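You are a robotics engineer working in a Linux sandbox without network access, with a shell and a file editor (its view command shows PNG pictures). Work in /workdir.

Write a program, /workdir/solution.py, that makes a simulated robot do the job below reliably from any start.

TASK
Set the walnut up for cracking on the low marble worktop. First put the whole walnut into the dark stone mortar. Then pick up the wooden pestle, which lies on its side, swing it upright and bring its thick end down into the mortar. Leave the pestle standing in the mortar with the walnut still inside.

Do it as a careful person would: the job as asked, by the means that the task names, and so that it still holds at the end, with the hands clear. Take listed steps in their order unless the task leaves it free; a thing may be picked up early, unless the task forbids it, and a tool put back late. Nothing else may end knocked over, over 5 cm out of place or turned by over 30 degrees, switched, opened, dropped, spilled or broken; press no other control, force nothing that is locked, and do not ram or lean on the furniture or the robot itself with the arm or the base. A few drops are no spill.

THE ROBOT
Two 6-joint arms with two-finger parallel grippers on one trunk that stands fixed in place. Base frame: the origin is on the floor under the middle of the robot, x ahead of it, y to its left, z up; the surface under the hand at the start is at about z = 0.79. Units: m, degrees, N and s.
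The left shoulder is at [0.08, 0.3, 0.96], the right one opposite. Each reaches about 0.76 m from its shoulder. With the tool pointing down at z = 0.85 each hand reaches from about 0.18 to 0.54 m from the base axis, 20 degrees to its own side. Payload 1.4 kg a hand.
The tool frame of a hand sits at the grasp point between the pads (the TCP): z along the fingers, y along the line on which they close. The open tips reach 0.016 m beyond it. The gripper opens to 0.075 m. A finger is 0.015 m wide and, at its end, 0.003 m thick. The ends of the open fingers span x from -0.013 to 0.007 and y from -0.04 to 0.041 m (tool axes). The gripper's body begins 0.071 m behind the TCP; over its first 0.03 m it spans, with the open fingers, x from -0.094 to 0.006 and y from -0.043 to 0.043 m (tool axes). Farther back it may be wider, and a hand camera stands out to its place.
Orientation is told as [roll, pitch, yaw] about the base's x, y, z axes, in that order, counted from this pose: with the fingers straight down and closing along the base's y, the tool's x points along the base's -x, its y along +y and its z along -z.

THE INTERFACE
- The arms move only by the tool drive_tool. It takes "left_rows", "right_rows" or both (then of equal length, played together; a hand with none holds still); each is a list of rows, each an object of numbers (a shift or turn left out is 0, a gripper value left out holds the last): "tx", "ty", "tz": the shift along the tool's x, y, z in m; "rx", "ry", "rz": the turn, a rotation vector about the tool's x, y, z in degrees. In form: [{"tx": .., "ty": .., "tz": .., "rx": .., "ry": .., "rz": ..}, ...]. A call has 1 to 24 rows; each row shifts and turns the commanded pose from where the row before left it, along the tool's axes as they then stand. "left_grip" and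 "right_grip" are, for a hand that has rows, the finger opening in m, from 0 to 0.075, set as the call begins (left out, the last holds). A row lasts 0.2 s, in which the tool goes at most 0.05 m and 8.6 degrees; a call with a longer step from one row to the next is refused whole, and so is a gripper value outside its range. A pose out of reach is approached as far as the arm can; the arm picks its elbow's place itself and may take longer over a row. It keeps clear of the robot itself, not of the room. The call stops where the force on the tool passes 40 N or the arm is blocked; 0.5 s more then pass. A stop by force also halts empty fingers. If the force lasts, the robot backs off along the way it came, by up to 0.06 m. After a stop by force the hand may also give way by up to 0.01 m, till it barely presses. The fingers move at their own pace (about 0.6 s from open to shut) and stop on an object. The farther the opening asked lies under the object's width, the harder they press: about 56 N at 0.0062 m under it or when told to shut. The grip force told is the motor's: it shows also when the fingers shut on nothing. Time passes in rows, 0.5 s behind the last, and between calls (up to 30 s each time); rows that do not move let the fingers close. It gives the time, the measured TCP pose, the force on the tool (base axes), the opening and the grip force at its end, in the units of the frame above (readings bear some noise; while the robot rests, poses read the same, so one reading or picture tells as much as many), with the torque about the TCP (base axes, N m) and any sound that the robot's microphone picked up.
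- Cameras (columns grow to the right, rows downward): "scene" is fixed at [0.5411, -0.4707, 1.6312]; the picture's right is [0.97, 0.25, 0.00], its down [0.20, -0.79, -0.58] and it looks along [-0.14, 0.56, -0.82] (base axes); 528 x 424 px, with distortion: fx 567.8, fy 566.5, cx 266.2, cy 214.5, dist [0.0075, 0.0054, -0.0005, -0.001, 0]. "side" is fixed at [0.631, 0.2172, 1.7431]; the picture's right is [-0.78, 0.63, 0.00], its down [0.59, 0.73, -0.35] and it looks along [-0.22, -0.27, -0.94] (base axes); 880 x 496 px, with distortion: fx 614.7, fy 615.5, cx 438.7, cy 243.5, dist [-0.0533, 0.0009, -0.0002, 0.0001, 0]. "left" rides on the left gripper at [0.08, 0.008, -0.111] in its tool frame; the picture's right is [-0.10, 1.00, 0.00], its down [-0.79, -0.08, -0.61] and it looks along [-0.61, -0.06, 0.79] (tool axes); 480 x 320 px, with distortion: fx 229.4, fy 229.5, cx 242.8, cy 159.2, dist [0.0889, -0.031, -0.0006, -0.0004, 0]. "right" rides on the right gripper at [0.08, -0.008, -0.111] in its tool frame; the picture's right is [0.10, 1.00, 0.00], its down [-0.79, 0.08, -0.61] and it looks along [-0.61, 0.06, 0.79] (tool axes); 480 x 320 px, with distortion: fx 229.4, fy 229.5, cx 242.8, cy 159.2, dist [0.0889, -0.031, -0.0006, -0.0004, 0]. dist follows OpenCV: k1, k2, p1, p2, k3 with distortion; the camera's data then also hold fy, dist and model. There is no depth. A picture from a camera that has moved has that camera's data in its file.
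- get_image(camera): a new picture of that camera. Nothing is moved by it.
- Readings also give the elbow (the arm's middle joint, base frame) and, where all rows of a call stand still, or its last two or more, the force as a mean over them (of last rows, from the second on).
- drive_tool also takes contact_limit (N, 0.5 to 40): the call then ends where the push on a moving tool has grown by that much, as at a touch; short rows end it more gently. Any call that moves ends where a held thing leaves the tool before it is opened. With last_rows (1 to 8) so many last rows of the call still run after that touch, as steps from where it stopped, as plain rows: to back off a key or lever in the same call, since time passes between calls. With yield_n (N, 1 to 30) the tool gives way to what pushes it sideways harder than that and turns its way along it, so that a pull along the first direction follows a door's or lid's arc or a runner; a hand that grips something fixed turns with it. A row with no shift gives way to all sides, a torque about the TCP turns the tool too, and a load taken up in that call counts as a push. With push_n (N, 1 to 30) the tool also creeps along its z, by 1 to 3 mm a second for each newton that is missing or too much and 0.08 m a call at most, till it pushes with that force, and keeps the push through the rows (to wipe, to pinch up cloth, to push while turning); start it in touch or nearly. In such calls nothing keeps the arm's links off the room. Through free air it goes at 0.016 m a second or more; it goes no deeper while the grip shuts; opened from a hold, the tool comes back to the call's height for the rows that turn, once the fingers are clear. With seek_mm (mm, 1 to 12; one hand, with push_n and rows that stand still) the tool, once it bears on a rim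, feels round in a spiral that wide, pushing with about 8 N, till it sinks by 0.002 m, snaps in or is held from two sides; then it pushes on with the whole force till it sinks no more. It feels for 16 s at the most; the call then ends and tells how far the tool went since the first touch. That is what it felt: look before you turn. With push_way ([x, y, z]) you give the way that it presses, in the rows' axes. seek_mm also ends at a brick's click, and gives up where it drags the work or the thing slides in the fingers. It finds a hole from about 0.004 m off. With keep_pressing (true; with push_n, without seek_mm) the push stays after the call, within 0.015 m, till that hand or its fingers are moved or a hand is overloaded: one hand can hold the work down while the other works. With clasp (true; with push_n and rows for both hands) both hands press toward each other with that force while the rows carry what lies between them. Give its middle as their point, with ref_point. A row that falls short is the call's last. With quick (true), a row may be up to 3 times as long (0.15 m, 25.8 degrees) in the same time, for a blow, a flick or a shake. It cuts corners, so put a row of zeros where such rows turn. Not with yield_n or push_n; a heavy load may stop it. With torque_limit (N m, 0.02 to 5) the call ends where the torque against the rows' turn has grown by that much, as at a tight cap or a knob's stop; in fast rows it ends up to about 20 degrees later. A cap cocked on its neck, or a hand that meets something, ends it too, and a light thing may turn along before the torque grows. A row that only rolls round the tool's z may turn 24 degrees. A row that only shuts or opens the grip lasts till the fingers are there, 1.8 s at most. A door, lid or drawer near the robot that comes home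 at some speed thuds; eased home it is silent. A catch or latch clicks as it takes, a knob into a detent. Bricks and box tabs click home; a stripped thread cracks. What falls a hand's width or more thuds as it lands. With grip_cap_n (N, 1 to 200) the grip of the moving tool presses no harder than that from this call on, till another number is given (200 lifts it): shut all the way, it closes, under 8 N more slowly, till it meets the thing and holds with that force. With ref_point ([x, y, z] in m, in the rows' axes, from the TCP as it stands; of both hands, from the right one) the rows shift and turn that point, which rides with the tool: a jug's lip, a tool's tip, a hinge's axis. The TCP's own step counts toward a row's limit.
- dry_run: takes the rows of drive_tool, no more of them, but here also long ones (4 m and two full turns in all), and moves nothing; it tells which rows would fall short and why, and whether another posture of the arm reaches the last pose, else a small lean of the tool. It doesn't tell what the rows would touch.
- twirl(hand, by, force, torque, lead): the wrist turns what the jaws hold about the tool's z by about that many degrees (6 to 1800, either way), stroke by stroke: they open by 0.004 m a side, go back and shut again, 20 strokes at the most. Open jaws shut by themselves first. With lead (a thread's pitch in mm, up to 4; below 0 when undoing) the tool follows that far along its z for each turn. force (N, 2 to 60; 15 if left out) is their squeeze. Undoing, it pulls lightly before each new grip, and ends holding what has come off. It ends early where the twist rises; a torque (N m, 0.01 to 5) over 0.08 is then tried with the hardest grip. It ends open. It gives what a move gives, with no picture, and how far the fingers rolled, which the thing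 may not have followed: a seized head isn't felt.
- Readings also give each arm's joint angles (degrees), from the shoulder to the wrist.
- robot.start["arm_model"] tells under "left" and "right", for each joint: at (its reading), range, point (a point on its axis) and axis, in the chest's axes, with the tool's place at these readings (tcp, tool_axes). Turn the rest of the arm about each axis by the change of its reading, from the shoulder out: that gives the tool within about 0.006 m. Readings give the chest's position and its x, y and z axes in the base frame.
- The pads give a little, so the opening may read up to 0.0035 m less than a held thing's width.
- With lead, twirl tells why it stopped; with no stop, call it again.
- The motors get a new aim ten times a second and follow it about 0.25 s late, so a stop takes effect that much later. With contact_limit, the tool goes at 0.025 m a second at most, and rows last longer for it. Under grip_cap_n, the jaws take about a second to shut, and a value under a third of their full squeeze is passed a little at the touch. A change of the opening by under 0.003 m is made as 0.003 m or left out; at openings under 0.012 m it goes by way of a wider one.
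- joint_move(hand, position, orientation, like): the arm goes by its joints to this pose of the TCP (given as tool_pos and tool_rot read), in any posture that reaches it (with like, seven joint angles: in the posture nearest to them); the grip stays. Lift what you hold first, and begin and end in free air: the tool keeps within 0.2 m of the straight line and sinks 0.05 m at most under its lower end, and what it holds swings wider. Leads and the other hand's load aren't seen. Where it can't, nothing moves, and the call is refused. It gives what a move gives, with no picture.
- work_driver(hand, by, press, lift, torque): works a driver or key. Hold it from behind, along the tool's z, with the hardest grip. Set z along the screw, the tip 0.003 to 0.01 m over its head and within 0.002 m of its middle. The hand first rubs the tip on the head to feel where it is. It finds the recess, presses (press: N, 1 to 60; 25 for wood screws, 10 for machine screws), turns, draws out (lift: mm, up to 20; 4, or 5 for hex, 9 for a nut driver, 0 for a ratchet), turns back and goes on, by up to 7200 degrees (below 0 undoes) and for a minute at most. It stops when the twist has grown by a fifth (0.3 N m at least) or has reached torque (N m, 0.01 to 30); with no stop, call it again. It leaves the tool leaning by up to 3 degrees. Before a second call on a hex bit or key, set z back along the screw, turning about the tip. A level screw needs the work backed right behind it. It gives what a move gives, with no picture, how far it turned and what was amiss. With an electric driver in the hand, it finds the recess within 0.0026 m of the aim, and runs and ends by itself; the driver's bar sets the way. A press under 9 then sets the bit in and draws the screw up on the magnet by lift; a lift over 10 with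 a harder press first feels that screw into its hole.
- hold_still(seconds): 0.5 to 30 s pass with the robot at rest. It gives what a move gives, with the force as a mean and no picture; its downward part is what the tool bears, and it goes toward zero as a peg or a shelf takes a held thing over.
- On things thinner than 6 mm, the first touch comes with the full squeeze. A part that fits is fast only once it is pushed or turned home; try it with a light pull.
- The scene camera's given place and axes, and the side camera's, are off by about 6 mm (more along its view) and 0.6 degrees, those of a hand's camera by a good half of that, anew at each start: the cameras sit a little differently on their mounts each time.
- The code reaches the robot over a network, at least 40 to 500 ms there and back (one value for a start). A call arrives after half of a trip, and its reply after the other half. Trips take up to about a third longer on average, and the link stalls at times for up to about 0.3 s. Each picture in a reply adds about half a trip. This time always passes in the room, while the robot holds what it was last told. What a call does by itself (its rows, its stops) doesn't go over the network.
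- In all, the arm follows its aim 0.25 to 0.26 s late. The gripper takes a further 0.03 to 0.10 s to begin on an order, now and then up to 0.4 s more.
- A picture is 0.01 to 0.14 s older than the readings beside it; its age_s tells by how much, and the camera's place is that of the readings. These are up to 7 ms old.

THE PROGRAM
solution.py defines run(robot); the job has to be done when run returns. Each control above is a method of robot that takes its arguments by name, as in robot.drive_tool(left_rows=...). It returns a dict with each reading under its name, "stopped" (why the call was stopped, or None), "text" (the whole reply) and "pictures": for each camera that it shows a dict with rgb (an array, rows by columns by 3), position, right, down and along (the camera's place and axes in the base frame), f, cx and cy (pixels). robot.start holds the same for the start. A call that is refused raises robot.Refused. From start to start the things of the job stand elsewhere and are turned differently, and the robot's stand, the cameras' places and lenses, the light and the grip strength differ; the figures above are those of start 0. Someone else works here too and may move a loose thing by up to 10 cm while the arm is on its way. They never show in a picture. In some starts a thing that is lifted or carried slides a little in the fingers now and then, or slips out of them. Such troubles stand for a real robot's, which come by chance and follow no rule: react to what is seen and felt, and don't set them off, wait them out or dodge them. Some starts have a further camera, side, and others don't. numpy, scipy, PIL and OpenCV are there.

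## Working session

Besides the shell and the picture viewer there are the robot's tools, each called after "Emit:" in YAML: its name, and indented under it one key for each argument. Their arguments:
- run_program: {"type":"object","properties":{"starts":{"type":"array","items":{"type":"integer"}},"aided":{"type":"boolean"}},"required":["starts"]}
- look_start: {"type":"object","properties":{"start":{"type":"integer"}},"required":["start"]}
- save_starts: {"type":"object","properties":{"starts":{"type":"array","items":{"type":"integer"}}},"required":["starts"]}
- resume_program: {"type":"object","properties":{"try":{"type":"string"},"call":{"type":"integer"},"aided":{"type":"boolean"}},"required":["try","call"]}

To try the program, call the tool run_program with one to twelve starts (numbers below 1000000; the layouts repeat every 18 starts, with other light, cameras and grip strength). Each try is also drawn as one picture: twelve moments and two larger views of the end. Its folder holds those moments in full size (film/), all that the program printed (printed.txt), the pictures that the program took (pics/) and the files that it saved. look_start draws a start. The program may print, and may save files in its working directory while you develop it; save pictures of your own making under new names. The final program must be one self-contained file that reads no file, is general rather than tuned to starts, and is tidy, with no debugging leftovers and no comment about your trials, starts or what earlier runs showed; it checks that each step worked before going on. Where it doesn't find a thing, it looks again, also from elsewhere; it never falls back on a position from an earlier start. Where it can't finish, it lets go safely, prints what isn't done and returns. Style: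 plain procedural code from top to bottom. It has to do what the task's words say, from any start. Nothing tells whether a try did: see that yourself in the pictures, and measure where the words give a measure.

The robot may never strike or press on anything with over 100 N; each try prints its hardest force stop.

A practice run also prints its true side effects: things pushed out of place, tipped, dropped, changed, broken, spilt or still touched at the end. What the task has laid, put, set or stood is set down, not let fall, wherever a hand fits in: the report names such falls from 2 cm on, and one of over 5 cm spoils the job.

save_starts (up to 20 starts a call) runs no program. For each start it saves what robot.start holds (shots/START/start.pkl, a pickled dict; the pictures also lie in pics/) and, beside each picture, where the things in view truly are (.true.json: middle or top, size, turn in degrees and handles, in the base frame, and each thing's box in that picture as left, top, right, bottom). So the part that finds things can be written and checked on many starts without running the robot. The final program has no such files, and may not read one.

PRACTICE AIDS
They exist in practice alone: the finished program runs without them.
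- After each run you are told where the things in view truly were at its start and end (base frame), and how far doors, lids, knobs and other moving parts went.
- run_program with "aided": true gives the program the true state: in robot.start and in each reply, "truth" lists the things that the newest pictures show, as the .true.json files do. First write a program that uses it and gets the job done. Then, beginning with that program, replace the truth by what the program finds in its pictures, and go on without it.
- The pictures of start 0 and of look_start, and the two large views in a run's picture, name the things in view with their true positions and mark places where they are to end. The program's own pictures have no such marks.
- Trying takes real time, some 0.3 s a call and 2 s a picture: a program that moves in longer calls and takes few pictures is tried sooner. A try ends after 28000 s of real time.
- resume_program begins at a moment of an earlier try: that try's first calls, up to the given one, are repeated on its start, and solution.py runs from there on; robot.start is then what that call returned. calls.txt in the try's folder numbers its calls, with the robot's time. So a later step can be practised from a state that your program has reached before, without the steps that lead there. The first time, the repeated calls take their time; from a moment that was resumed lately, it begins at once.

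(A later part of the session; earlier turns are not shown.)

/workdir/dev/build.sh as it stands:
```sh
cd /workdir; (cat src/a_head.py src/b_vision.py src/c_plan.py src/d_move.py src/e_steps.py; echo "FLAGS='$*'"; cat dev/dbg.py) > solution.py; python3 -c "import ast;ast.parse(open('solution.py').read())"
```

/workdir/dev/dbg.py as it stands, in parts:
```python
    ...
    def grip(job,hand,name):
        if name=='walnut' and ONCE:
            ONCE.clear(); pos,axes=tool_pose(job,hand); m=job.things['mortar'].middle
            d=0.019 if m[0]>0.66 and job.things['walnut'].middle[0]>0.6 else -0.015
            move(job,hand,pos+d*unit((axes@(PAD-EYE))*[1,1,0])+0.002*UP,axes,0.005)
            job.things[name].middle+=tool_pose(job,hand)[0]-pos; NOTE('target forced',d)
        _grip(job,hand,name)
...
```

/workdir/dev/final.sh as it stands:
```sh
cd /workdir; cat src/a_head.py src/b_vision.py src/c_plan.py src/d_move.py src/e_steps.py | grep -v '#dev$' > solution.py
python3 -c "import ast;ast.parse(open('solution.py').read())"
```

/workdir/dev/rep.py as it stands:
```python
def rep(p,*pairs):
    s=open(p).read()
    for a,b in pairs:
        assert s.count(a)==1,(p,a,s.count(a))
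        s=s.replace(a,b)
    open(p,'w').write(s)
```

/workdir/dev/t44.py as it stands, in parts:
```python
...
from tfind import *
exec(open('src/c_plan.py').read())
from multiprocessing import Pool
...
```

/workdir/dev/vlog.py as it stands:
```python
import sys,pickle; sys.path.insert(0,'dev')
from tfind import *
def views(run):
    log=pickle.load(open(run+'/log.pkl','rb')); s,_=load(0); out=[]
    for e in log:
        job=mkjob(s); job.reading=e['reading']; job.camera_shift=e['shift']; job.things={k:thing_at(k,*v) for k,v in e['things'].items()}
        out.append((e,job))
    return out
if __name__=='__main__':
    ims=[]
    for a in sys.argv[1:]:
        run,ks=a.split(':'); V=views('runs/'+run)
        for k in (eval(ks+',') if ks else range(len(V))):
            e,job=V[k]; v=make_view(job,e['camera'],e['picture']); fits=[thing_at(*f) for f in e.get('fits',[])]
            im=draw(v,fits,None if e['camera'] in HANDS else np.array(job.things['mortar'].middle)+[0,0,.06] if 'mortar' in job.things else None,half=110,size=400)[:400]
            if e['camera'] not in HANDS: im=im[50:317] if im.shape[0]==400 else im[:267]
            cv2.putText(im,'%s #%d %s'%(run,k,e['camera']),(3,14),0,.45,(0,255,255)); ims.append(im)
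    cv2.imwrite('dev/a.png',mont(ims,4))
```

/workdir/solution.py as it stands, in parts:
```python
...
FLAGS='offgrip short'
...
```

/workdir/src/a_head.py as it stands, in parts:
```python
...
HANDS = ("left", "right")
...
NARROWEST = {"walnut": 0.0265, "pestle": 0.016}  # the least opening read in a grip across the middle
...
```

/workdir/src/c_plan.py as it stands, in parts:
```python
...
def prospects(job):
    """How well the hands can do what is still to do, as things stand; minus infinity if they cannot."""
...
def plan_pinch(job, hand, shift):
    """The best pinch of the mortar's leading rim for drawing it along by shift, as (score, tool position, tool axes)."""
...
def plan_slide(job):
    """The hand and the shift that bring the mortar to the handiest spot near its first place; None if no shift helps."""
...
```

```bash
cd /workdir && cat dev/t40.py | head -30; python3 dev/t40.py 2>&1 | tail -100 | awk '{print}' | cut -c1-110 | sort -k2 | head -24
```

```text
import glob,re,json,numpy as np
from scipy.spatial.transform import Rotation
TD=np.diag([-1.,1,-1])
def truth(k):
    for f in glob.glob('shots/%d/pics/*.true.json'%k):
        for t in (lambda j: j if isinstance(j,list) else j.get('things',j))(json.load(open(f))):
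            if t['name']=='walnut': return np.array(t['centre']),t['yaw']
rows=[]
for f in sorted(glob.glob('runs/*/trace.txt')):
    n=int(f.split('start')[1].split('/')[0]); L=open(f).read().split('\n')
    fol=[]
    for i,l in enumerate(L):
        if l.startswith('follow') and 'walnut' in l: fol.append(np.array(re.search(r'walnut \[([^\]]*)\]',l)[1].split(),float))
        m=re.search(r"_grip': 0(\.0)?, 'grip_cap_n': 30.*-> (\[[^\]]*\]) (\[[^\]]*\]) gap ([\d.]+)",l)
        if m:
            if fol:
                pos=np.array(eval(m[2])); R=Rotation.from_euler('xyz',eval(m[3]),degrees=True).as_matrix()@TD
                w,yaw=truth(n%18); ray=R@np.array([-.57,0,.82])
                rows.append((n%18,f[5:-10],np.degrees(np.arccos(-R[2,2])),float(m[4]),R.T@(w-pos),[(x-w)@ray for x in fol],np.degrees(np.arcsin(-ray[2])),abs(R[:,1]@[np.cos(np.radians(yaw)),np.sin(np.radians(yaw)),0])))
            break
for r in sorted(rows,key=lambda r:r[0]): print('%2d %-18s pitch %2.0f el %2.0f len %.2f gap %.4f true-in-tool %s seen-true along ray %s'%(r[0],r[1],r[2],r[6],r[7],r[3],(r[4]*1000).round(),(np.array(r[5])*1000).round()))
 0 006_start0         pitch 35 el 20 len 0.21 gap 0.0282 true-in-tool [ 0. -4.  7.] seen-true along ray [-1. -
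 4 006_start4         pitch 30 el 25 len 0.02 gap 0.0294 true-in-tool [ 0. -2.  5.] seen-true along ray [-4. -
 0 009_start0         pitch 35 el 20 len 0.21 gap 0.0282 true-in-tool [ 4. -3.  8.] seen-true along ray [-1. -
 1 009_start1         pitch 41 el 15 len 0.04 gap 0.0293 true-in-tool [ 0. -3.  6.] seen-true along ray [-5. -
 2 009_start2         pitch 30 el 25 len 0.30 gap 0.0280 true-in-tool [-3. -4. 10.] seen-true along ray [-3. -
 3 010_start3         pitch  0 el 55 len 0.99 gap 0.0337 true-in-tool [-5. -3. 10.] seen-true along ray [-6. -
 5 010_start5         pitch  0 el 55 len 0.08 gap 0.0292 true-in-tool [-2. -5.  8.] seen-true along ray [-3. -
 6 010_start6         pitch 19 el 36 len 0.66 gap 0.0306 true-in-tool [-10.   1.   9.] seen-true along ray [-1
 7 010_start7         pitch  5 el 51 len 0.27 gap 0.0279 true-in-tool [-6. -3. 11.] seen-true along ray [-7. -
 8 010_start8         pitch  0 el 55 len 0.87 gap 0.0308 true-in-tool [-8. -2. 11.] seen-true along ray [ -7. 
 9 010_start9         pitch 35 el 20 len 0.59 gap 0.0291 true-in-tool [-9. -2. 16.] seen-true along ray [-11. 
10 011_start10        pitch 10 el 45 len 1.00 gap 0.0343 true-in-tool [-5.  2.  7.] seen-true along ray [-6. -
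11 011_start11        pitch 25 el 30 len 0.39 gap 0.0278 true-in-tool [-6. -1.  8.] seen-true along ray [-6. -
12 011_start12        pitch 26 el 30 len 1.00 gap 0.0340 true-in-tool [-2. -1.  6.] seen-true along ray [-5. -
13 011_start13        pitch  0 el 55 len 0.84 gap 0.0310 true-in-tool [-9. -4. 11.] seen-true along ray [ -7. 
14 011_start14        pitch  0 el 55 len 0.44 gap 0.0275 true-in-tool [-12.  -3.  11.] seen-true along ray [ -
15 011_start15        pitch  5 el 51 len 0.59 gap 0.0302 true-in-tool [-8. -1.  7.] seen-true along ray [-8. -
16 011_start16        pitch  0 el 55 len 0.94 gap 0.0309 true-in-tool [-5.  2. 10.] seen-true along ray [-5. -
17 011_start17        pitch 25 el 30 len 0.81 gap 0.0319 true-in-tool [-2. -1. 13.] seen-true along ray [-4. -
10 012_start28        pitch 10 el 45 len 1.00 gap 0.0340 true-in-tool [-2.  1.  8.] seen-true along ray [-6. -
11 012_start29        pitch 26 el 30 len 0.39 gap 0.0277 true-in-tool [-3. -1.  7.] seen-true along ray [-7. -
17 012_start35        pitch 25 el 30 len 0.82 gap 0.0322 true-in-tool [-2.  1. 11.] seen-true along ray [-2. -
 0 013_start18        pitch 35 el 20 len 0.21 gap 0.0283 true-in-tool [ 4. -0.  8.] seen-true along ray [ 0. -
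 1 013_start19        pitch 40 el 15 len 0.22 gap 0.0281 true-in-tool [ 6. -3. -3.] seen-true along ray [-8. -
```

```bash
cd /workdir && cat >> dev/dbg.py <<'E'
if 'picky' in FLAGS: NARROWEST['walnut']=0.029
E
sh dev/build.sh offgrip short picky
```

```text
(no output)
```

Emit:
run_program:
  starts: [6]
  aided: true

```text
start 6: the program ran to its end; ended at 78 s after 58 calls; force stops 0; side effects: none; picture: runs/041_start6/film.png
truly, at the start (base frame, m): walnut middle [0.602, -0.191, 0.806], turned 150.0 degrees; stone mortar middle [0.645, 0.003, 0.848], turned 144.0 degrees; pestle middle [0.55, 0.2, 0.807], turned 0.0 degrees; curtain ring middle [0.332, 0.368, 0.7], slid to 0.0 (shut 0.0, open 0.08); curtain ring middle [0.332, 0.226, 0.7], slid to 0.0 (shut 0.0, open 0.159); curtain ring middle [0.332, -0.202, 0.7], slid to 0.0 (shut 0.0, open 0.478); curtain ring middle [0.332, -0.405, 0.7], slid to 0.0 (shut 0.0, open 0.638); pecorino piece middle [0.62, -0.34, 0.825], turned -96.0 degrees; pecorino piece middle [0.62, -0.4, 0.825], turned -82.0 degrees; curtain ring middle [0.332, -0.494, 0.7], slid to 0.0 (shut 0.0, open 0.718); curtain ring middle [0.332, 0.105, 0.7], slid to 0.0 (shut 0.0, open 0.239); wooden board middle [0.65, -0.37, 0.8], turned -90.0 degrees; curtain ring middle [0.332, -0.09, 0.7], slid to 0.0 (shut 0.0, open 0.399); dry bread crust middle [0.675, -0.34, 0.825], turned -98.0 degrees; dry bread crust middle [0.675, -0.4, 0.825], turned -95.0 degrees; bowl middle [0.665, -0.65, 0.821], turned 103.0 degrees
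truly, at the end (base frame, m): walnut middle [0.65, 0.012, 0.835], turned -100.0 degrees; stone mortar middle [0.645, 0.003, 0.848], turned 144.0 degrees; pestle middle [0.55, 0.2, 0.807], turned 0.0 degrees; curtain ring middle [0.332, 0.368, 0.7], slid to 0.0 (shut 0.0, open 0.08); curtain ring middle [0.332, 0.226, 0.7], slid to 0.0 (shut 0.0, open 0.159); pecorino piece middle [0.62, -0.34, 0.825], turned -96.0 degrees; pecorino piece middle [0.62, -0.4, 0.825], turned -82.0 degrees; curtain ring middle [0.332, 0.105, 0.7], slid to 0.0 (shut 0.0, open 0.239); curtain ring middle [0.332, -0.405, 0.7], slid to 0.0 (shut 0.0, open 0.638); wooden board middle [0.65, -0.37, 0.8], turned -90.0 degrees; dry bread crust middle [0.675, -0.34, 0.825], turned -98.0 degrees; dry bread crust middle [0.675, -0.4, 0.825], turned -95.0 degrees; curtain ring middle [0.332, -0.494, 0.7], slid to 0.0 (shut 0.0, open 0.718)
truly, parts that move: curtain ring slides from 0 (shut) to 80 (open) mm: 0 at the start, 0 to 0 on the way, 0 at the end; curtain ring slides from 0 (shut) to 159 (open) mm: 0 at the start, 0 to 0 on the way, 0 at the end; curtain ring slides from 0 (shut) to 478 (open) mm: 0 at the start, 0 to 0 on the way, 0 at the end; curtain ring slides from 0 (shut) to 638 (open) mm: 0 at the start, 0 to 0 on the way, 0 at the end; curtain ring slides from 0 (shut) to 718 (open) mm: 0 at the start, 0 to 0 on the way, 0 at the end; curtain ring slides from 0 (shut) to 239 (open) mm: 0 at the start, 0 to 0 on the way, 0 at the end; curtain ring slides from 0 (shut) to 399 (open) mm: 0 at the start, 0 to 0 on the way, 0 at the end; drum grater drum turns from 0 (shut) to 360 (open) degrees: 0 at the start, 0 to 0 on the way, 0 at the end
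Trying again: the right hand missed the walnut.
The walnut is in the mortar and the pestle stands in it.
```

```bash
cd /workdir && awk '/^target/{p=1} p{print} /^load/{if(p)exit}' runs/041_start6/trace.txt | cut -c1-170
```

```text
target [ 0.5953 -0.1958  0.8121] [ 0.5953 -0.1939  0.8136]
    c17 t21 r n4  -> [0.5819, -0.1966, 0.8053] [0.0, -19.6, 11.3] gap 0.0649 F[6.9, 2.3, -1.0] 
target forced -0.015
    c18 t25 r n4 {'right_grip': 0.0, 'grip_cap_n': 30} -> [0.579, -0.1975, 0.807] [-0.1, -19.4, 11.4] gap 0.0000 F[5.4, 1.2, 0.1] 
    c19 t27 r n4 {'right_grip': 0.065, 'grip_cap_n': 200} -> [0.5789, -0.1971, 0.8068] [-0.1, -19.3, 11.4] gap 0.0649 F[-0.2, 0.1, -0.2] 
    c20 t29 r n7  -> [0.5667, -0.2002, 0.8637] [-0.1, -18.9, 11.4] gap 0.0649 F[0.0, 0.3, -2.1] 
TROUBLE the right hand missed the walnut
  travel 1 -0.017 [0.043 0.133]
    c21 t32 r n12  -> [0.4082, -0.2984, 0.9461] [-0.1, -10.9, 0.5] gap 0.0649 F[6.8, 0.5, 1.1] 
TRUE survey #11 mortar [0.645, 0.003, 0.848] y144.0 t0 z[0.79, 0.906] | walnut [0.617, -0.189, 0.806] y-130.0 t0 z[0.79, 0.821] | pestle [0.55, 0.2, 0.807] y0.0 t92 z[0.7
scene #11 mortar [ 0.6382 -0.0179  0.8495] [0. 0. 1.] q 0.57 seen 1.00 fill 0.96 apart 1.00 strain 1.8 vs truth [ -7. -21.   2.]
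side #11 mortar [0.6457 0.0011 0.8487] [0. 0. 1.] q 0.74 seen 1.00 fill 0.91 apart 1.00 strain 0.2 vs truth [ 1. -2.  1.]
located False #11 mortar [ 0.6422 -0.0077  0.848 ] [0. 0. 1.] q 0.00 vs truth [ -3. -11.   0.]
scene #11 pestle [0.5441 0.1824 0.8072] [ 1.   -0.01 -0.03] q 0.99 seen 0.95 fill 0.93 apart 0.57 strain 0.2 vs truth [ -6. -18.   0.]
side #11 pestle [0.5509 0.2006 0.806 ] [ 1.   -0.   -0.03] q 1.00 seen 1.00 fill 0.87 apart 1.00 strain 1.4 vs truth [ 1.  1. -1.]
located False #11 pestle [0.5483 0.1936 0.8065] [ 1.   -0.   -0.03] q 0.00 vs truth [-2. -6. -1.]
scene #11 walnut [ 0.607  -0.2204  0.8059] [ 0.9   0.43 -0.  ] q 1.00 seen 0.99 fill 0.86 apart 0.99 strain 0.4 vs truth [-10. -31.  -0.]
side #11 walnut [ 0.6153 -0.189   0.8057] [ 0.75  0.66 -0.  ] q 0.94 seen 1.00 fill 0.87 apart 1.00 strain 0.8 vs truth [-2. -0. -0.]
located False #11 walnut [ 0.6111 -0.205   0.8055] [0.9  0.43 0.  ] q 0.00 vs truth [ -6. -16.  -1.]
  travel 1 -0.103 [0.139 0.129]
    c24 t41 r n14  -> [0.5379, -0.2196, 0.9543] [0.0, -14.8, 9.5] gap 0.0649 F[-7.4, -2.6, -2.9] 
close #12 walnut [ 0.6075 -0.1909  0.8059] [0.79 0.61 0.  ] q 1.00 seen 1.00 fill 0.87 apart 1.00 strain 0.9 vs truth [-9. -2. -0.]
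beside #12 mortar [0.6374 0.0012 0.8398] [0.04 0.01 1.  ] q 0.91 seen 0.74 fill 0.98 apart 1.00 strain 1.0 vs truth [-8. -2. -8.]
    c26 t43 r n4 {'right_grip': 0.065, 'grip_cap_n': 200} -> [0.538, -0.2195, 0.9544] [0.1, -14.9, 9.5] gap 0.0649 F[-6.1, -1.1, -1.3] 
  travel 1 -0.075 [0.132 0.101]
    c27 t46 r n7  -> [0.6031, -0.192, 0.9368] [0.2, -33.3, 11.1] gap 0.0649 F[13.0, 1.7, 2.7] 
still? scene 0.001 #14 mortar [ 0.6382 -0.0173  0.8504] [0. 0. 1.] q 0.57 seen 1.00 fill 0.94 apart 1.00 strain 0.2 vs truth [ -7. -20.   2.]
still? side 0.001 #14 mortar [0.6453 0.0014 0.8496] [0. 0. 1.] q 0.74 seen 1.00 fill 0.93 apart 1.00 strain 0.2 vs truth [ 0. -2.  2.]
  travel 1 -0.008 [0.098 0.034]
    c30 t48 r n3  -> [0.5961, -0.1933, 0.8742] [-0.1, -26.8, 11.2] gap 0.0649 F[-11.8, -2.4, -1.0] 
    c31 t48 r n2  -> [0.5928, -0.1935, 0.857] [-0.2, -24.6, 11.3] gap 0.0649 F[-3.3, -1.1, 0.5] 
still? scene 0.001 #16 mortar [ 0.6383 -0.0174  0.8504] [0. 0. 1.] q 0.60 seen 0.96 fill 0.93 apart 1.00 strain 0.2 vs truth [ -7. -20.   2.]
still? side 0.001 #16 mortar [0.6454 0.0012 0.8494] [0. 0. 1.] q 0.74 seen 1.00 fill 0.93 apart 1.00 strain 0.2 vs truth [ 0. -2.  1.]
follow #17 walnut [ 0.6097 -0.1913  0.8072] [0.82 0.58 0.01] q 0.99 seen 1.00 fill 0.90 apart 1.00 strain 0.3 vs truth [-7. -2.  1.]
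    c35 t51 r n4  -> [0.6019, -0.1923, 0.8341] [-0.1, -25.1, 11.4] gap 0.0649 F[2.0, 0.2, 0.7] 
follow #18 walnut [ 0.6095 -0.1924  0.8076] [0.83 0.56 0.01] q 1.00 seen 1.00 fill 0.91 apart 1.00 strain 0.1 vs truth [-8. -3.  2.]
    c37 t53 r n3  -> [0.6064, -0.1924, 0.8145] [-0.1, -25.3, 11.4] gap 0.0649 F[1.1, 0.5, 1.7] 
follow #19 walnut [ 0.6093 -0.1934  0.8069] [0.85 0.52 0.  ] q 1.00 seen 1.00 fill 0.90 apart 1.00 strain 0.2 vs truth [-8. -4.  1.]
target [ 0.6059 -0.1941  0.8119] [ 0.6064 -0.1924  0.8145]
    c39 t56 r n4 {'right_grip': 0.0, 'grip_cap_n': 30} -> [0.6061, -0.1923, 0.8115] [0.0, -25.0, 11.4] gap 0.0303 F[-1.0, 0.3, 1.2] 
    c40 t58 r n5  -> [0.6124, -0.1912, 0.8417] [0.0, -28.0, 11.3] gap 0.0303 F[6.4, 1.5, -0.9] 
held #20 walnut [ 0.6161 -0.1905  0.8368] [0.98 0.2  0.05] q 1.00 seen 0.50 fill 0.92 apart 1.00 strain 0.6 vs truth [-8. -3.  1.]
load [-0.0006 -0.      0.0054] [-0.906  0.     0.423] -> [-0.001  -0.      0.0061] [-0.906  0.     0.423]
```

```bash
cd /workdir && python3 - <<'E'
import sys; sys.path.insert(0,'dev')
from rep import rep
rep('dev/dbg.py',("if 'picky' in FLAGS: NARROWEST['walnut']=0.029\n","""if 'picky' in FLAGS:
    NARROWEST['walnut']=0.039; _note=NOTE
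    def NOTE(*a):
        if a and a[0]=='TROUBLE regrip': NARROWEST['walnut']=0.0265
        _note(*a)
"""),("else -0.015\n","else -0.011\n"))
E
sh dev/build.sh offgrip short picky
```

```text
(no output)
```

Emit:
run_program:
  starts: [6]
  aided: true

```text
start 6: the program ran to its end; ended at 53 s after 40 calls; force stops 0; side effects: none; picture: runs/042_start6/film.png
truly, at the start (base frame, m): walnut middle [0.602, -0.191, 0.806], turned 150.0 degrees; stone mortar middle [0.645, 0.003, 0.848], turned 144.0 degrees; pestle middle [0.55, 0.2, 0.807], turned 0.0 degrees; curtain ring middle [0.332, 0.368, 0.7], slid to 0.0 (shut 0.0, open 0.08); curtain ring middle [0.332, 0.226, 0.7], slid to 0.0 (shut 0.0, open 0.159); curtain ring middle [0.332, -0.202, 0.7], slid to 0.0 (shut 0.0, open 0.478); curtain ring middle [0.332, -0.405, 0.7], slid to 0.0 (shut 0.0, open 0.638); pecorino piece middle [0.62, -0.34, 0.825], turned -96.0 degrees; pecorino piece middle [0.62, -0.4, 0.825], turned -82.0 degrees; curtain ring middle [0.332, -0.494, 0.7], slid to 0.0 (shut 0.0, open 0.718); curtain ring middle [0.332, 0.105, 0.7], slid to 0.0 (shut 0.0, open 0.239); wooden board middle [0.65, -0.37, 0.8], turned -90.0 degrees; curtain ring middle [0.332, -0.09, 0.7], slid to 0.0 (shut 0.0, open 0.399); dry bread crust middle [0.675, -0.34, 0.825], turned -98.0 degrees; dry bread crust middle [0.675, -0.4, 0.825], turned -95.0 degrees; bowl middle [0.665, -0.65, 0.821], turned 103.0 degrees
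truly, at the end (base frame, m): walnut middle [0.661, -0.002, 0.836], turned 156.0 degrees; stone mortar middle [0.645, 0.003, 0.848], turned 144.0 degrees; pestle middle [0.55, 0.2, 0.807], turned 0.0 degrees; curtain ring middle [0.332, 0.368, 0.7], slid to 0.0 (shut 0.0, open 0.08); curtain ring middle [0.332, 0.226, 0.7], slid to 0.0 (shut 0.0, open 0.159); pecorino piece middle [0.62, -0.34, 0.825], turned -96.0 degrees; pecorino piece middle [0.62, -0.4, 0.825], turned -82.0 degrees; curtain ring middle [0.332, 0.105, 0.7], slid to 0.0 (shut 0.0, open 0.239); curtain ring middle [0.332, -0.405, 0.7], slid to 0.0 (shut 0.0, open 0.638); wooden board middle [0.65, -0.37, 0.8], turned -90.0 degrees; dry bread crust middle [0.675, -0.34, 0.825], turned -98.0 degrees; dry bread crust middle [0.675, -0.4, 0.825], turned -95.0 degrees; curtain ring middle [0.332, -0.494, 0.7], slid to 0.0 (shut 0.0, open 0.718)
truly, parts that move: curtain ring slides from 0 (shut) to 80 (open) mm: 0 at the start, 0 to 0 on the way, 0 at the end; curtain ring slides from 0 (shut) to 159 (open) mm: 0 at the start, 0 to 0 on the way, 0 at the end; curtain ring slides from 0 (shut) to 478 (open) mm: 0 at the start, 0 to 0 on the way, 0 at the end; curtain ring slides from 0 (shut) to 638 (open) mm: 0 at the start, 0 to 0 on the way, 0 at the end; curtain ring slides from 0 (shut) to 718 (open) mm: 0 at the start, 0 to 0 on the way, 0 at the end; curtain ring slides from 0 (shut) to 239 (open) mm: 0 at the start, 0 to 0 on the way, 0 at the end; curtain ring slides from 0 (shut) to 399 (open) mm: 0 at the start, 0 to 0 on the way, 0 at the end; drum grater drum turns from 0 (shut) to 360 (open) degrees: 0 at the start, 0 to 0 on the way, 0 at the end
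The walnut is in the mortar and the pestle stands in it.
```

```bash
cd /workdir && awk '/^target/{p=1} p{print} /^load/{if(p)exit}' runs/042_start6/trace.txt | cut -c1-170; cat dev/t14.py | head -40
```

```text
target [ 0.5949 -0.1939  0.8121] [ 0.5934 -0.1938  0.811 ]
    c17 t21 r n3  -> [0.5886, -0.1953, 0.8052] [-0.1, -20.2, 11.3] gap 0.0649 F[7.9, 2.2, -0.9] 
target forced -0.011
    c18 t24 r n4 {'right_grip': 0.0, 'grip_cap_n': 30} -> [0.5848, -0.1959, 0.805] [-0.1, -19.7, 11.6] gap 0.0289 F[-1.5, -0.5, 0.3] 
    c19 t26 r n4 {'right_grip': 0.065, 'grip_cap_n': 200} -> [0.5833, -0.1953, 0.8053] [0.1, -19.3, 11.6] gap 0.0649 F[-2.2, -0.6, -0.9] 
TROUBLE regrip [ 0.0088  0.0018 -0.    ]
    c20 t27 r n2  -> [0.594, -0.194, 0.8156] [0.2, -20.1, 11.4] gap 0.0649 F[4.2, 0.6, 0.6] 
    c21 t30 r n4 {'right_grip': 0.0, 'grip_cap_n': 30} -> [0.5936, -0.1927, 0.8138] [0.3, -20.1, 11.6] gap 0.0309 F[-3.8, -1.3, 0.8] 
    c22 t31 r n5  -> [0.6009, -0.1915, 0.8444] [0.3, -23.3, 11.4] gap 0.0309 F[-1.8, -0.7, -2.8] 
held #10 walnut [ 0.6069 -0.1903  0.8364] [0.98 0.2  0.06] q 1.00 seen 0.53 fill 0.94 apart 1.00 strain 1.5 vs truth [-2. -2. -1.]
load [-0.0083 -0.      0.0057] [-0.939  0.     0.344] -> [-0.0025 -0.      0.0098] [-0.939 -0.     0.344]
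import sys,glob,re; sys.path.insert(0,'dev')
from vlog import *
for f in ('c_plan','d_move','e_steps'): exec(open('src/%s.py'%f).read())
def SHOW(*a): pass
def NOTE(*a): pass
import tfind; tfind.SHOW=SHOW
from multiprocessing import Pool
def one(run):
    V=views(run); out=[]; seen=set()
    for k in map(int,re.findall(r'TRUE survey #(\d+)',open(run+'/trace.txt').read())):
        e,job=V[k]; T=e['truth']; key=str([np.round(T[n]['centre'],2) for n in('pestle','walnut') if n in T])
        if key in seen or 'pestle' not in T: continue
        seen.add(key)
        ks=[k] if e['camera']=='scene' else [k-1,k]
        for use in ([ks[:1],ks] if len(ks)>1 else [ks]):
            job.things={}
            vs=[make_view(job,V[j][0]['camera'],V[j][0]['picture']) for j in use]; res=[]
            for n in('mortar','pestle','walnut'):
                t=find_thing(job,vs,n,.3)
                if t is None:
                    res.append('-')
                    if n=='mortar': break
                    continue
                job.things[n]=t; d=np.linalg.norm(t.middle-T[NM[n]]['centre']) if NM[n] in T else 9
                res.append('ok' if d<.035 else 'BAD%.2f'%d)
            out.append((run[5:],use,res,T['pestle']['centre'][2]>.85,'walnut' in T and T['walnut']['centre'][2]>.825))
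    return out
if __name__=='__main__':
    runs=sorted(r[:-8] for p in sys.argv[1:] for r in glob.glob('runs/%s/log.pkl'%p))
    R=sum(Pool(4).map(one,runs),[])
    from collections import Counter
    print(Counter((len(r[1]),r[3],r[4],tuple(x[:3] for x in r[2])) for r in R))
    for r in R:
        if any('BAD' in x for x in r[2]) or '-' in r[2][:2]: print(r)
```

```bash
cd /workdir && (time timeout 560 python3 dev/t14.py '00*' '01*' '03[4-9]*' '04*') 2>&1 | tail -22 | cut -c1-900
```

```text
  File "/workdir/dev/vlog.py", line 6, in views
    job=mkjob(s); job.reading=e['reading']; job.camera_shift=e['shift']; job.things={k:thing_at(k,*v) for k,v in e['things'].items()}
                              ~^^^^^^^^^^^
TypeError: tuple indices must be integers or slices, not str
"""

The above exception was the direct cause of the following exception:

Traceback (most recent call last):
  File "/workdir/dev/t14.py", line 30, in <module>
    R=sum(Pool(4).map(one,runs),[])
          ~~~~~~~~~~~^^^^^^^^^^
TypeError: tuple indices must be integers or slices, not str

real	3m30.864s
user	6m48.364s
sys	0m2.911s
```

```bash
cd /workdir && sh dev/final.sh; grep -nE "NOTE|SHOW|TRACE|PEEK|TELL|DBG|RELATE|DEBUG|#dev" solution.py; awk 'length>124{print FILENAME": "FNR": "length}' solution.py; wc -l solution.py; python3 -m pyflakes solution.py 2>&1 | head; python3 - <<'E'
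import ast,re
t=open('/workdir/solution.py').read(); m=ast.parse(t)
names=[n.name for n in m.body if isinstance(n,(ast.FunctionDef,ast.ClassDef))]+[x.id for n in m.body if isinstance(n,ast.Assign) for tg in n.targets for x in ast.walk(tg) if isinstance(x,ast.Name)]
print([n for n in names if len(re.findall(r'\b%s\b'%n,t))<2])
E
diff dev/final_v8.py solution.py
```

```text
solution.py: 943: 126
1556 solution.py
python3.13: No module named pyflakes
['run']
27c27
< WALNUT = np.array([(.0175 * (1 - np.cos(a)), .0153 * np.sin(a)) for a in np.linspace(0.15, np.pi - 0.15, 11)])
---
> WALNUT = np.array([(.0185 * (1 - np.cos(a)), .0148 * np.sin(a) ** 0.82) for a in np.linspace(0.15, np.pi - 0.15, 11)])
29c29
< MIDDLE = {"mortar": 0.058, "pestle": 0.0975, "walnut": 0.0175}      # along the axis
---
> MIDDLE = {"mortar": 0.058, "pestle": 0.0975, "walnut": 0.0185}      # along the axis
40a41
> NARROWEST = {"walnut": 0.0265, "pestle": 0.016}  # the least opening read in a grip across the middle
41a43
> LEEWAY = 0.034                  # so far off its first place the mortar may be set, where it is in the hands' way
904a907,948
> def prospects(job):
>     """How well the hands can do what is still to do, as things stand; minus infinity if they cannot."""
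>     score = max(plan_fetch(job, hand)[0] for hand in HANDS)
>     score += max(plan_stand(job, hand, pestle_in_hand(WAIST, 0))[0] for hand in HANDS)
>     if not job.things["walnut"].in_mortar:
>         score += max(walnut_prospects(job, hand) for hand in HANDS)
>     return score
> 
> 
> def plan_pinch(job, hand, shift):
>     """The best pinch of the mortar's leading rim for drawing it along by shift, as (score, tool position, tool axes)."""
>     aside, across, pitch = combinations((-15, 0, 15), (-90, 90), range(0, 76, 5))
>     side = np.degrees(np.arctan2(shift[1], shift[0])) + aside
>     axes = aim(side + across, pitch)
>     pos = along_axis(job.things["mortar"], 0.102) + 0.058 * heading(side) - axes @ PAD
>     places = [pos, pos + shift + 0.02 * unit(shift), pos + 0.04 * approach_way(axes)]
>     spare = np.min([spare_reach(job, hand, place, axes) for place in places], 0)
>     room = hand_room(job, hand, pos, axes, 0.04)
>     score = np.where((spare > 3) & (room > 0.004), np.minimum(spare, 20) / 20 - (np.abs(aside) + pitch) / 60, -np.inf)
>     best = score.argmax()
>     return score[best], pos[best], axes[best]
> 
> 
> def plan_slide(job):
>     """The hand and the shift that bring the mortar to the handiest spot near its first place; None if no shift helps."""
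>     mortar, best, plan = job.things["mortar"], -np.inf, None
>     carried = ["mortar"] + [name for name, thing in job.things.items() if thing.in_mortar]
>     for offset in np.vstack([np.zeros(3), LEEWAY * heading(np.arange(0, 360, 20))]):
>         moved = thing_at("mortar", job.mortar_place + offset, UP)
>         shift = moved.middle - mortar.middle
>         track = np.linspace(along_axis(mortar, 0.016) + 0.015 * unit(shift), along_axis(moved, 0.016), 6)
>         on_worktop = (moved.middle[:2] >= np.minimum((0.42, -0.22), job.mortar_place[:2])).all()
>         if not on_worktop or np.linalg.norm(shift) < 0.02 or room_around(job, track, carried, worktop=False).min() < 0.052:
>             continue
>         score, hand = max((plan_pinch(job, hand, shift)[0], hand) for hand in HANDS)
>         if score > -np.inf:
>             score += prospects(SimpleNamespace(**{**vars(job), "things": {**job.things, "mortar": moved}})) - 2 * offset.any()
>         if score > best:
>             best, plan = score, (hand, shift)
>     return plan
> 
> 
1198a1243,1259
> def grip(job, hand, name):
>     """Shut the fingers on a thing; where they catch only the walnut's edge, feel for it farther off, then nearer."""
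>     shifts = [0.009, -0.018] if name == "walnut" else []
>     set_fingers(job, hand, 0, GRIP)
>     while not NARROWEST[name] < finger_gap(job, hand) < 0.04:
>         touched = finger_gap(job, hand) > 0.012
>         set_fingers(job, hand, OPENING[name])
>         if not (touched and shifts):
>             back_off(job, hand)
>             raise Trouble("the %s hand missed the %s" % (hand, name))
>         pos, axes = tool_pose(job, hand)
>         shift = shifts.pop(0) * unit((axes @ (PAD - EYE)) * [1, 1, 0])
>         move(job, hand, pos + shift + 0.002 * UP, axes, 0.005)
>         job.things[name].middle += tool_pose(job, hand)[0] - pos
>         set_fingers(job, hand, 0, GRIP)
> 
> 
1202a1264
>         job.blocked = True
1221,1226c1283
< 
<     set_fingers(job, hand, 0, GRIP)
<     if not 0.016 < finger_gap(job, hand) < 0.04:
<         set_fingers(job, hand, OPENING[name])
<         back_off(job, hand)
<         raise Trouble("the %s hand missed the %s" % (hand, name))
---
>     grip(job, hand, name)
1254a1312,1348
> def draw_along(job, hand, goal):
>     """Draw what the fingers pinch over the worktop in short strokes, then take the strain off the soft arm."""
>     aimed = tool_pose(job, hand)[0]
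>     way = unit(goal - aimed)
>     for _ in range(int(np.linalg.norm(goal - aimed) / 0.012) + 5):
>         pos, axes = tool_pose(job, hand)
>         rest = (goal - pos) * [1, 1, 0]
>         if rest @ way < 0.003:
>             break
>         stroke = min(np.linalg.norm(rest), 0.012) * unit(rest)
>         move(job, hand, pos + stroke, axes, 0.003)
>         aimed = aimed + stroke
>     pos, axes = tool_pose(job, hand)
>     move(job, hand, pos + 0.8 * (pos - aimed), axes, 0.003)
> 
> 
> def slide_mortar(job, hand, shift):
>     """Pinch the mortar's rim and slide it by shift, so that the hands can get at everything."""
>     if not inspect(job, hand, "mortar", 0.25):
>         raise Trouble("the mortar is no longer where it was seen")
>     score, pos, axes = plan_pinch(job, hand, shift)
>     if score == -np.inf:
>         raise Trouble("the %s hand cannot get at the mortar's rim" % hand)
>     set_fingers(job, hand, 0.04)
>     approach(job, hand, pos + 0.04 * approach_way(axes), axes)
>     move(job, hand, pos, axes, 0.008)
>     settle(job, hand, pos, axes, within=0.005)
>     set_fingers(job, hand, 0)
>     try:
>         if finger_gap(job, hand) < 0.003:
>             raise Trouble("the %s hand missed the mortar's rim" % hand)
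>         draw_along(job, hand, pos + shift + 0.006 * unit(shift))
>     finally:
>         set_fingers(job, hand, 0.04)
>         back_off(job, hand)
> 
> 
1395a1490,1491
>     if job.mortar_place is None:
>         job.mortar_place = job.things["mortar"].middle.copy()
1409a1506,1510
>     if job.slides < 2 and not pestle.in_mortar and (job.blocked or prospects(job) == -np.inf):
>         slide, job.blocked = plan_slide(job), False
>         if slide is not None:
>             job.slides += 1
>             return lambda job: slide_mortar(job, *slide)
1433a1535
>                           mortar_place=None, blocked=False, slides=0,
```

```bash
cd /workdir && python3 - <<'E'
import sys; sys.path.insert(0,'dev')
from rep import rep
rep('src/e_steps.py',
('''    if job.slides < 2 and not pestle.in_mortar and (job.blocked or prospects(job) == -np.inf):
        slide, job.blocked = plan_slide(job), False
''','''    if job.slides < 2 and not pestle.in_mortar and (job.times_blocked >= 2 or prospects(job) == -np.inf):
        slide, job.times_blocked = plan_slide(job), 0
'''),
('        job.blocked = True\n','        job.times_blocked += 1\n'),
('mortar_place=None, blocked=False, slides=0,','mortar_place=None, times_blocked=0, slides=0,'))
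rep('src/c_plan.py',
('''        score, hand = max((plan_pinch(job, hand, shift)[0], hand) for hand in HANDS)
        if score > -np.inf:
            score += prospects(SimpleNamespace(**{**vars(job), "things": {**job.things, "mortar": moved}})) - 2 * offset.any()
''','''        score, hand = max((plan_pinch(job, hand, shift)[0], hand) for hand in HANDS)
        if score > -np.inf:
            afterwards = SimpleNamespace(**{**vars(job), "things": {**job.things, "mortar": moved}})
            score += prospects(afterwards) - 60 * np.linalg.norm(offset)
'''))
E
ls runs | cut -c1-3 | uniq | tr '\n' ' '; (time timeout 570 python3 dev/t14.py '01[0-5]*' '03[4-9]*' '04[12]*') 2>&1 | tail -22 | cut -c1-900
```

```text
003 005 006 007 008 009 010 011 012 013 014 015 016 017 018 019 020 021 022 023 024 025 026 027 028 029 030 031 032 033 034 035 036 037 038 039 040 041 042 Counter({(1, False, False, ('ok', 'ok', 'ok')): 50, (1, False, True, ('ok', 'ok', 'ok')): 34, (1, True, True, ('ok', 'ok', 'ok')): 21, (2, False, False, ('ok', 'ok', 'ok')): 20, (1, True, True, ('ok', 'ok', '-')): 19, (2, False, True, ('ok', 'ok', 'ok')): 17, (1, False, True, ('ok', 'ok', '-')): 14, (2, True, True, ('ok', 'ok', 'ok')): 12, (1, False, True, ('ok', '-', '-')): 4, (1, False, True, ('ok', '-', 'ok')): 4, (1, False, False, ('ok', '-', 'ok')): 4, (1, True, True, ('ok', '-', 'ok')): 1, (1, True, True, ('ok', 'BAD', '-')): 1, (1, True, True, ('ok', '-', '-')): 1, (1, False, False, ('ok', 'ok', '-')): 1, (1, False, False, ('ok', '-', '-')): 1})
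('011_start17', [37], ['ok', '-', '-'], False, True)
('011_start17', [53], ['ok', '-', '-'], False, True)
('011_start17', [105], ['ok', '-', '-'], False, True)
('011_start17', [149], ['ok', '-', '-'], False, True)
('012_start28', [33], ['ok', '-', 'ok'], True, True)
('012_start29', [38], ['ok', 'BAD0.08', '-'], True, True)
('014_start40001', [18], ['ok', '-', 'ok'], False, True)
('014_start40003', [28], ['ok', '-', '-'], True, True)
('014_start40005', [0], ['ok', '-', 'ok'], False, False)
('014_start40005', [9], ['ok', '-', 'ok'], False, False)
('015_start40005', [0], ['ok', '-', 'ok'], False, False)
('015_start40005', [9], ['ok', '-', 'ok'], False, False)
('015_start40005', [23], ['ok', '-', 'ok'], False, True)
('015_start40010', [7], ['ok', '-', '-'], False, False)
('015_start40010', [28], ['ok', '-', 'ok'], False, True)
('015_start40013', [18], ['ok', '-', 'ok'], False, True)

real	3m17.870s
user	6m13.293s
sys	0m1.616s
```

```bash
cd /workdir && cp src/a_head.py /tmp/a_head_new.py && cp src_v8/a_head.py src/a_head.py && (timeout 570 python3 dev/t14.py '01[0-5]*' '03[4-9]*' '04[12]*' 2>&1 | head -1 | cut -c1-900); cp /tmp/a_head_new.py src/a_head.py; grep -n "^WALNUT\|^LEEWAY" src/a_head.py
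```

```text
Counter({(1, False, False, ('ok', 'ok', 'ok')): 50, (1, False, True, ('ok', 'ok', 'ok')): 34, (1, True, True, ('ok', 'ok', 'ok')): 21, (2, False, False, ('ok', 'ok', 'ok')): 20, (1, True, True, ('ok', 'ok', '-')): 19, (2, False, True, ('ok', 'ok', 'ok')): 17, (1, False, True, ('ok', 'ok', '-')): 14, (2, True, True, ('ok', 'ok', 'ok')): 12, (1, False, True, ('ok', '-', '-')): 4, (1, False, True, ('ok', '-', 'ok')): 4, (1, False, False, ('ok', '-', 'ok')): 4, (1, True, True, ('ok', '-', 'ok')): 1, (1, True, True, ('ok', 'BAD', '-')): 1, (1, True, True, ('ok', '-', '-')): 1, (1, False, False, ('ok', 'ok', '-')): 1, (1, False, False, ('ok', '-', '-')): 1})
27:WALNUT = np.array([(.0185 * (1 - np.cos(a)), .0148 * np.sin(a) ** 0.82) for a in np.linspace(0.15, np.pi - 0.15, 11)])
43:LEEWAY = 0.034                  # so far off its first place the mortar may be set, where it is in the hands' way
```

```bash
cd /workdir && sh dev/final.sh; grep -nE "NOTE|SHOW|TRACE|PEEK|TELL|DBG|RELATE|DEBUG|#dev" solution.py; awk 'length>124{print FILENAME": "FNR": "length}' solution.py; sed -n '248,490p' solution.py
```

```text
    return np.vstack([links, pos + points @ axes.T]), np.r_[link_radii, radii]


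# ---------------------------------------------------------------- seeing

CELL = 0.004
GRID_X, GRID_Y = np.meshgrid(np.arange(0.20, 1.0, CELL), np.arange(-0.66, 0.52, CELL), indexing="ij")
WORK_AREA = (GRID_X > 0.27) & (GRID_X < 0.92) & (GRID_Y > -0.58) & (GRID_Y < 0.45)


def around(point, radius):
    """The cells of the grid that lie so near a point."""
    return np.hypot(GRID_X - point[0], GRID_Y - point[1]) < radius


def project(view, points):
    """Pixels of points, and their distance along the camera's view."""
    q = (np.asarray(points, float) - view.position) @ view.axes.T
    depth = np.maximum(q[..., 2], 1e-3)
    x, y = np.clip(q[..., 0] / depth, -1.6, 1.6), np.clip(q[..., 1] / depth, -1.6, 1.6)
    k1, k2, p1, p2, k3 = view.dist
    r2 = x * x + y * y
    near = np.minimum(r2, 2.0)
    gain = 1 + near * (k1 + near * (k2 + near * k3))
    u = x * gain + 2 * p1 * x * y + p2 * (r2 + 2 * x * x)
    v = y * gain + p1 * (r2 + 2 * y * y) + 2 * p2 * x * y
    return np.stack([view.f * u + view.cx, view.fy * v + view.cy], -1), q[..., 2]


def sample(image, pixels, outside=0.0):
    return map_coordinates(image, [pixels[..., 1], pixels[..., 0]], order=1, cval=outside)


def from_above(view, image, height):
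    """A picture redrawn on the grid of the level plane at this height over the worktop."""
    pixels, depth = project(view, np.stack([GRID_X, GRID_Y, np.full_like(GRID_X, TOP + height)], -1))
    return (sample(image, pixels) * (depth > 0.02)).astype(np.float32)


def fill_hull(mask, pixels):
    cv2.fillConvexPoly(mask, cv2.convexHull(np.round(pixels.reshape(-1, 2) * 8).astype(np.int32)), 1, shift=3)


def hide_robot(job, view):
    """Mark the pixels that the robot itself may cover."""
    hidden = np.zeros(view.rgb.shape[:2], np.uint8)
    for hand in HANDS:
        if hand == view.camera:
            pos, axes = tool_pose(job, hand)
            gap = finger_gap(job, hand)
            parts = [[finger_section(z, gap, side) for z in ends]
                     for side in (-1, 1) for ends in ((0.016, -0.025), (-0.025, -0.057))]
            parts.append([finger_section(z, gap, side) for side in (-1, 1) for z in (-0.054, -0.075)])
            for part in parts:
                fill_hull(hidden, project(view, pos + np.reshape(part, (-1, 3)) @ axes.T)[0])
            hidden = cv2.dilate(hidden, np.ones((7, 7), np.uint8))
        else:
            middles, radii = robot_balls(job, hand)
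            pixels, depth = project(view, middles)
            for pixel, distance, radius in zip(pixels, depth, radii):
                if distance > 0.08:
                    size = view.f * (0.8 * radius + 0.011) / distance
                    cv2.circle(hidden, (int(pixel[0]), int(pixel[1])), int(size), 1, -1)
    view.free = (1 - hidden).astype(np.float32)


def make_view(job, camera, picture):
    """A picture with its camera's data and maps of what is brown, dark or bare marble."""
    view = SimpleNamespace(
        camera=camera, rgb=np.asarray(picture["rgb"], np.float32), position=np.array(picture["position"], float),
        axes=np.array([picture["right"], picture["down"], picture["along"]], float),
        f=picture["f"], fy=picture.get("fy", picture["f"]), cx=picture["cx"], cy=picture["cy"],
        dist=np.r_[picture.get("dist", []), np.zeros(5)][:5], pivot=None, mortar=None)
    if camera in HANDS:
        view.pivot, axes = tool_pose(job, camera)
        view.position += axes @ job.camera_shift[camera]
    hide_robot(job, view)

    # The marble is grey: its colour gives the white balance and the level of light.
    smooth = cv2.GaussianBlur(view.rgb, (0, 0), 1.0)
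    pixels, depth = project(view, np.stack([GRID_X, GRID_Y, np.full_like(GRID_X, TOP)], -1))
    worktop = (GRID_X > 0.39) & (GRID_X < 0.95) & (GRID_Y < 0.42) & (depth > 0.02) & (sample(view.free, pixels) > 0.99)
    columns, rows = np.round(pixels[worktop]).astype(int).T
    colours = smooth[rows, columns] if len(rows) > 50 else smooth.reshape(-1, 3)[::7]
    marble = np.median(colours[colours.sum(1) >= np.percentile(colours.sum(1), 40)], axis=0) + 1e-3
    red, green, blue = np.moveaxis(smooth / marble, -1, 0)
    view.balanced = cv2.GaussianBlur(view.rgb, (0, 0), 0.7) / marble
    view.light = (red + green + blue) / 3
    redness = (red - green) / (3 * view.light + 0.12)
    warmth = (red - blue) / (3 * view.light + 0.12)
    view.red = np.clip((redness - 0.10) / 0.04, 0, 1)
    view.brown = np.clip((redness - 0.042) / 0.03, 0, 1) * np.clip((warmth - 0.08) / 0.05, 0, 1)
    view.dark = np.clip(((0.67 if camera in HANDS else 0.58) - view.light) / 0.2, 0, 1) * (1 - view.brown)
    view.marble = np.clip((0.11 - np.abs(warmth)) / 0.05, 0, 1) * np.clip((view.light - 0.22) / 0.12, 0, 1)
    if camera not in HANDS:
        job.bare |= from_above(view, view.marble * view.free, 0.0) > 0.7
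    return view


def look(job, camera):
    return make_view(job, camera, job.robot.get_image(camera=camera)["pictures"][camera])


def silhouette(view, thing):
    mask = np.zeros(view.free.shape, np.uint8)
    pixels, depth = project(view, surface_rings(thing, 24))
    for k in range(len(pixels) - 1):
        if depth[k:k + 2].min() > 0.01:
            fill_hull(mask, pixels[k:k + 2])
    return mask


def covered(view, things, margin=1):
    """The pixels that these things cover, widened by a square of so many pixels."""
    mask = sum((silhouette(view, thing) for thing in things), np.zeros(view.free.shape, np.uint8))
    return cv2.dilate(mask, np.ones((margin, margin), np.uint8)) > 0


def outline_points(view, thing):
    """Points of a thing's surface that make its outline in the picture, with the outward normals there."""
    rings = surface_rings(thing, 72 if thing.name == "mortar" else 36)
    pixels, depth = project(view, rings)
    if depth.min() < 0.015:
        keep = depth.min(1) > 0.015
        rings, pixels = rings[keep], pixels[keep]
    if len(rings) < 2:
        return np.zeros((0, 3)), np.zeros((0, 2)), np.zeros((0, 2))
    flat = pixels.reshape(-1, 2)
    zoom = 480 / np.ptp(flat, axis=0).max()
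    corner = flat.min(0) - 4 / zoom
    canvas = np.zeros((492, 492), np.uint8)
    for k in range(len(pixels) - 1):
        fill_hull(canvas, (pixels[k:k + 2] - corner) * zoom)
    contour = max(cv2.findContours(canvas, cv2.RETR_EXTERNAL, cv2.CHAIN_APPROX_NONE)[0], key=len)[:, 0] / zoom + corner
    tangent = unit(np.roll(contour, -8, 0) - np.roll(contour, 8, 0))
    step = max(1, len(contour) // 140)
    contour, normals = contour[::step], np.c_[-tangent[::step, 1], tangent[::step, 0]]
    return rings.reshape(-1, 3)[cKDTree(flat).query(contour)[1]], contour, normals


def find_edges(view, name, contour, normals, reach, free):
    """Along each normal, the offset of the best edge from the thing's colour to its background."""
    offsets = np.linspace(-reach - 1, reach + 1, int(min(4 * reach + 5, 61)))
    spots = contour[:, None] + offsets[:, None] * normals[:, None]
    red, green, blue = np.moveaxis(view.balanced, -1, 0)
    features = {"mortar": [(green + blue) / 2], "walnut": [blue - 0.6 * red],
                "pestle": [blue - 0.6 * red - 0.12 * view.brown, 0.6 * (blue - red) - 0.06 * view.brown]}[name]
    across = max(1.0, offsets[1] - offsets[0]) * normals[:, None]
    rise = np.max([sample(feature, spots + across, np.nan) - sample(feature, spots - across, np.nan)
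                   for feature in features], 0)
    inner = sample(view.brown, spots - 2.5 * across)
    rise = rise * (1 - inner if name == "mortar" else 0.25 + 0.75 * inner)
    usable = np.isfinite(rise) & (sample(free, spots + 2 * across) > 0.99) & (sample(free, spots - 2 * across) > 0.99)
    rise = np.where(usable, rise, 0.0)
    best = np.clip((rise * np.exp(-0.3 * (offsets / reach) ** 2)).argmax(1), 1, len(offsets) - 2)
    before, peak, after = (rise[np.arange(len(best)), best + k] for k in (-1, 0, 1))
    between = np.clip(0.5 * (before - after) / np.minimum(before - 2 * peak + after, -1e-6), -0.5, 0.5)
    visible = usable[:, len(offsets) // 2]
    return offsets[best] + between * (offsets[1] - offsets[0]), np.clip(peak / 0.06, 0, 1) * visible, visible


def measure_outline(view, free, thing, search):
    """Compare a thing's outline with the picture, seeking the edges so far from it."""
    points, contour, normals = outline_points(view, thing)
    per_metre = view.f / max(np.linalg.norm(thing.middle - view.position), 0.05)
    close = max(1.2, 0.0015 * per_metre)
    reach = max(2 * close, search * per_metre)
    offset, strength, visible = find_edges(view, thing.name, contour, normals, reach, free)
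    return SimpleNamespace(view=view, free=free, points=points, contour=contour, normals=normals, per_metre=per_metre,
                           offset=offset, strength=strength, visible=visible,
                           close=np.full(len(points), close), reach=np.full(len(points), reach))


def rate_fit(thing, outlines):
    """Note how much of a fitted thing is seen, lies on edges, has its colour and has marble round it."""
    agree, visible, apart, coloured, area = [], [], [], 0, 0
    for outline in outlines:
        view = outline.view
        agree += list(outline.strength * (np.abs(outline.offset) < outline.close))
        visible += list(outline.visible)
        rim = outline.contour + outline.normals * max(3.0, 0.005 * outline.per_metre)
        apart += list(sample(view.marble, rim) * outline.visible)
        mask = silhouette(view, thing)
        margin = np.ones((2 * int(0.008 * outline.per_metre) + 1,) * 2, np.uint8)
        inside, beside = mask * outline.free, (cv2.dilate(mask, margin) - mask) * outline.free
        if thing.name == "mortar":      # what is wooden may well be in it or before it
            coloured += (inside * view.dark).sum()
            area += (inside * (1 - 0.8 * view.brown)).sum()
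        else:
            coloured += (inside * view.brown).sum()
            area += inside.sum() + (beside * view.brown).sum()
    thing.seen = sum(visible) / max(len(visible), 1)
    thing.quality = sum(agree) / max(sum(visible), 0.3 * len(visible), 1)
    thing.filled = coloured / max(area, 1)
    thing.apart = sum(apart) / max(sum(visible), 1)


def fit_outline(views, guess, shift_spread, turn_spread, search, cover=(), pivot=None):
    """Move a thing's model until its outline lies on the pictures' edges.

    The spreads tell how far it may be shifted and turned, as 3 x 3 matrices whose columns are
    one standard deviation each.  It tilts about the pivot, if one is given, or else about its middle.
    """
    masks = [view.free * ~covered(view, cover, 5) for view in views]
    spread = np.zeros((6, 6))
    spread[:3, :3], spread[3:, 3:] = shift_spread, np.radians(turn_spread)

    def placed(state):
        change = spread @ state
        middle = guess.middle + change[:3]
        if pivot is not None:
            middle = pivot + Rotation.from_rotvec(change[3:] * [1, 1, 0]).apply(middle - pivot)
        return middle, Rotation.from_rotvec(change[3:])

    state = np.zeros(6)
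    for share in (1, 1, 0.6, 0.4, 0.2, 0.1, 0, 0):
        middle, rotation = placed(state)
        thing = thing_at(guess.name, middle, rotation.apply(guess.axis))
        outlines = [measure_outline(view, free, thing, share * search) for view, free in zip(views, masks)]
        offset, strength, close, reach = (np.concatenate([getattr(outline, name) for outline in outlines])
                                          for name in ("offset", "strength", "close", "reach"))
        slopes = []
        for nudge in np.eye(6) * 0.01:
            moved, turned = placed(state + nudge)
            change = (turned * rotation.inv()).as_matrix()
            shifts = [project(o.view, moved + (o.points - middle) @ change.T)[0] - project(o.view, o.points)[0]
                      for o in outlines]
            slopes.append(np.concatenate([(shift * o.normals).sum(1) for shift, o in zip(shifts, outlines)]) / 0.01)
        slopes, step = np.array(slopes).T, np.zeros(6)
        for scale in (reach, reach / 2, reach / 3, reach / 4):
            weight = strength / (1 + ((offset - slopes @ step) / scale) ** 2) ** 2 / (2 * np.maximum(close, reach / 4)) ** 2
            step = np.linalg.solve(slopes.T @ (slopes * weight[:, None]) + np.eye(6), slopes.T @ (weight * offset) - state)
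        state = state + step
    rate_fit(thing, outlines)
    return thing


def fit_resting(view, guess, search, cover=()):
    """Fit a thing that stands on the worktop; a hand's camera may be tilted from where it is read."""
    tilt = 0.3 if view.pivot is None else 3.0
    yaw = {"mortar": 0.01, "pestle": 15.0, "walnut": 60.0}[guess.name]
    return fit_outline([view], guess, np.diag([0.03, 0.03, 0.004]), np.diag([tilt, tilt, yaw]), search, cover, view.pivot)
```

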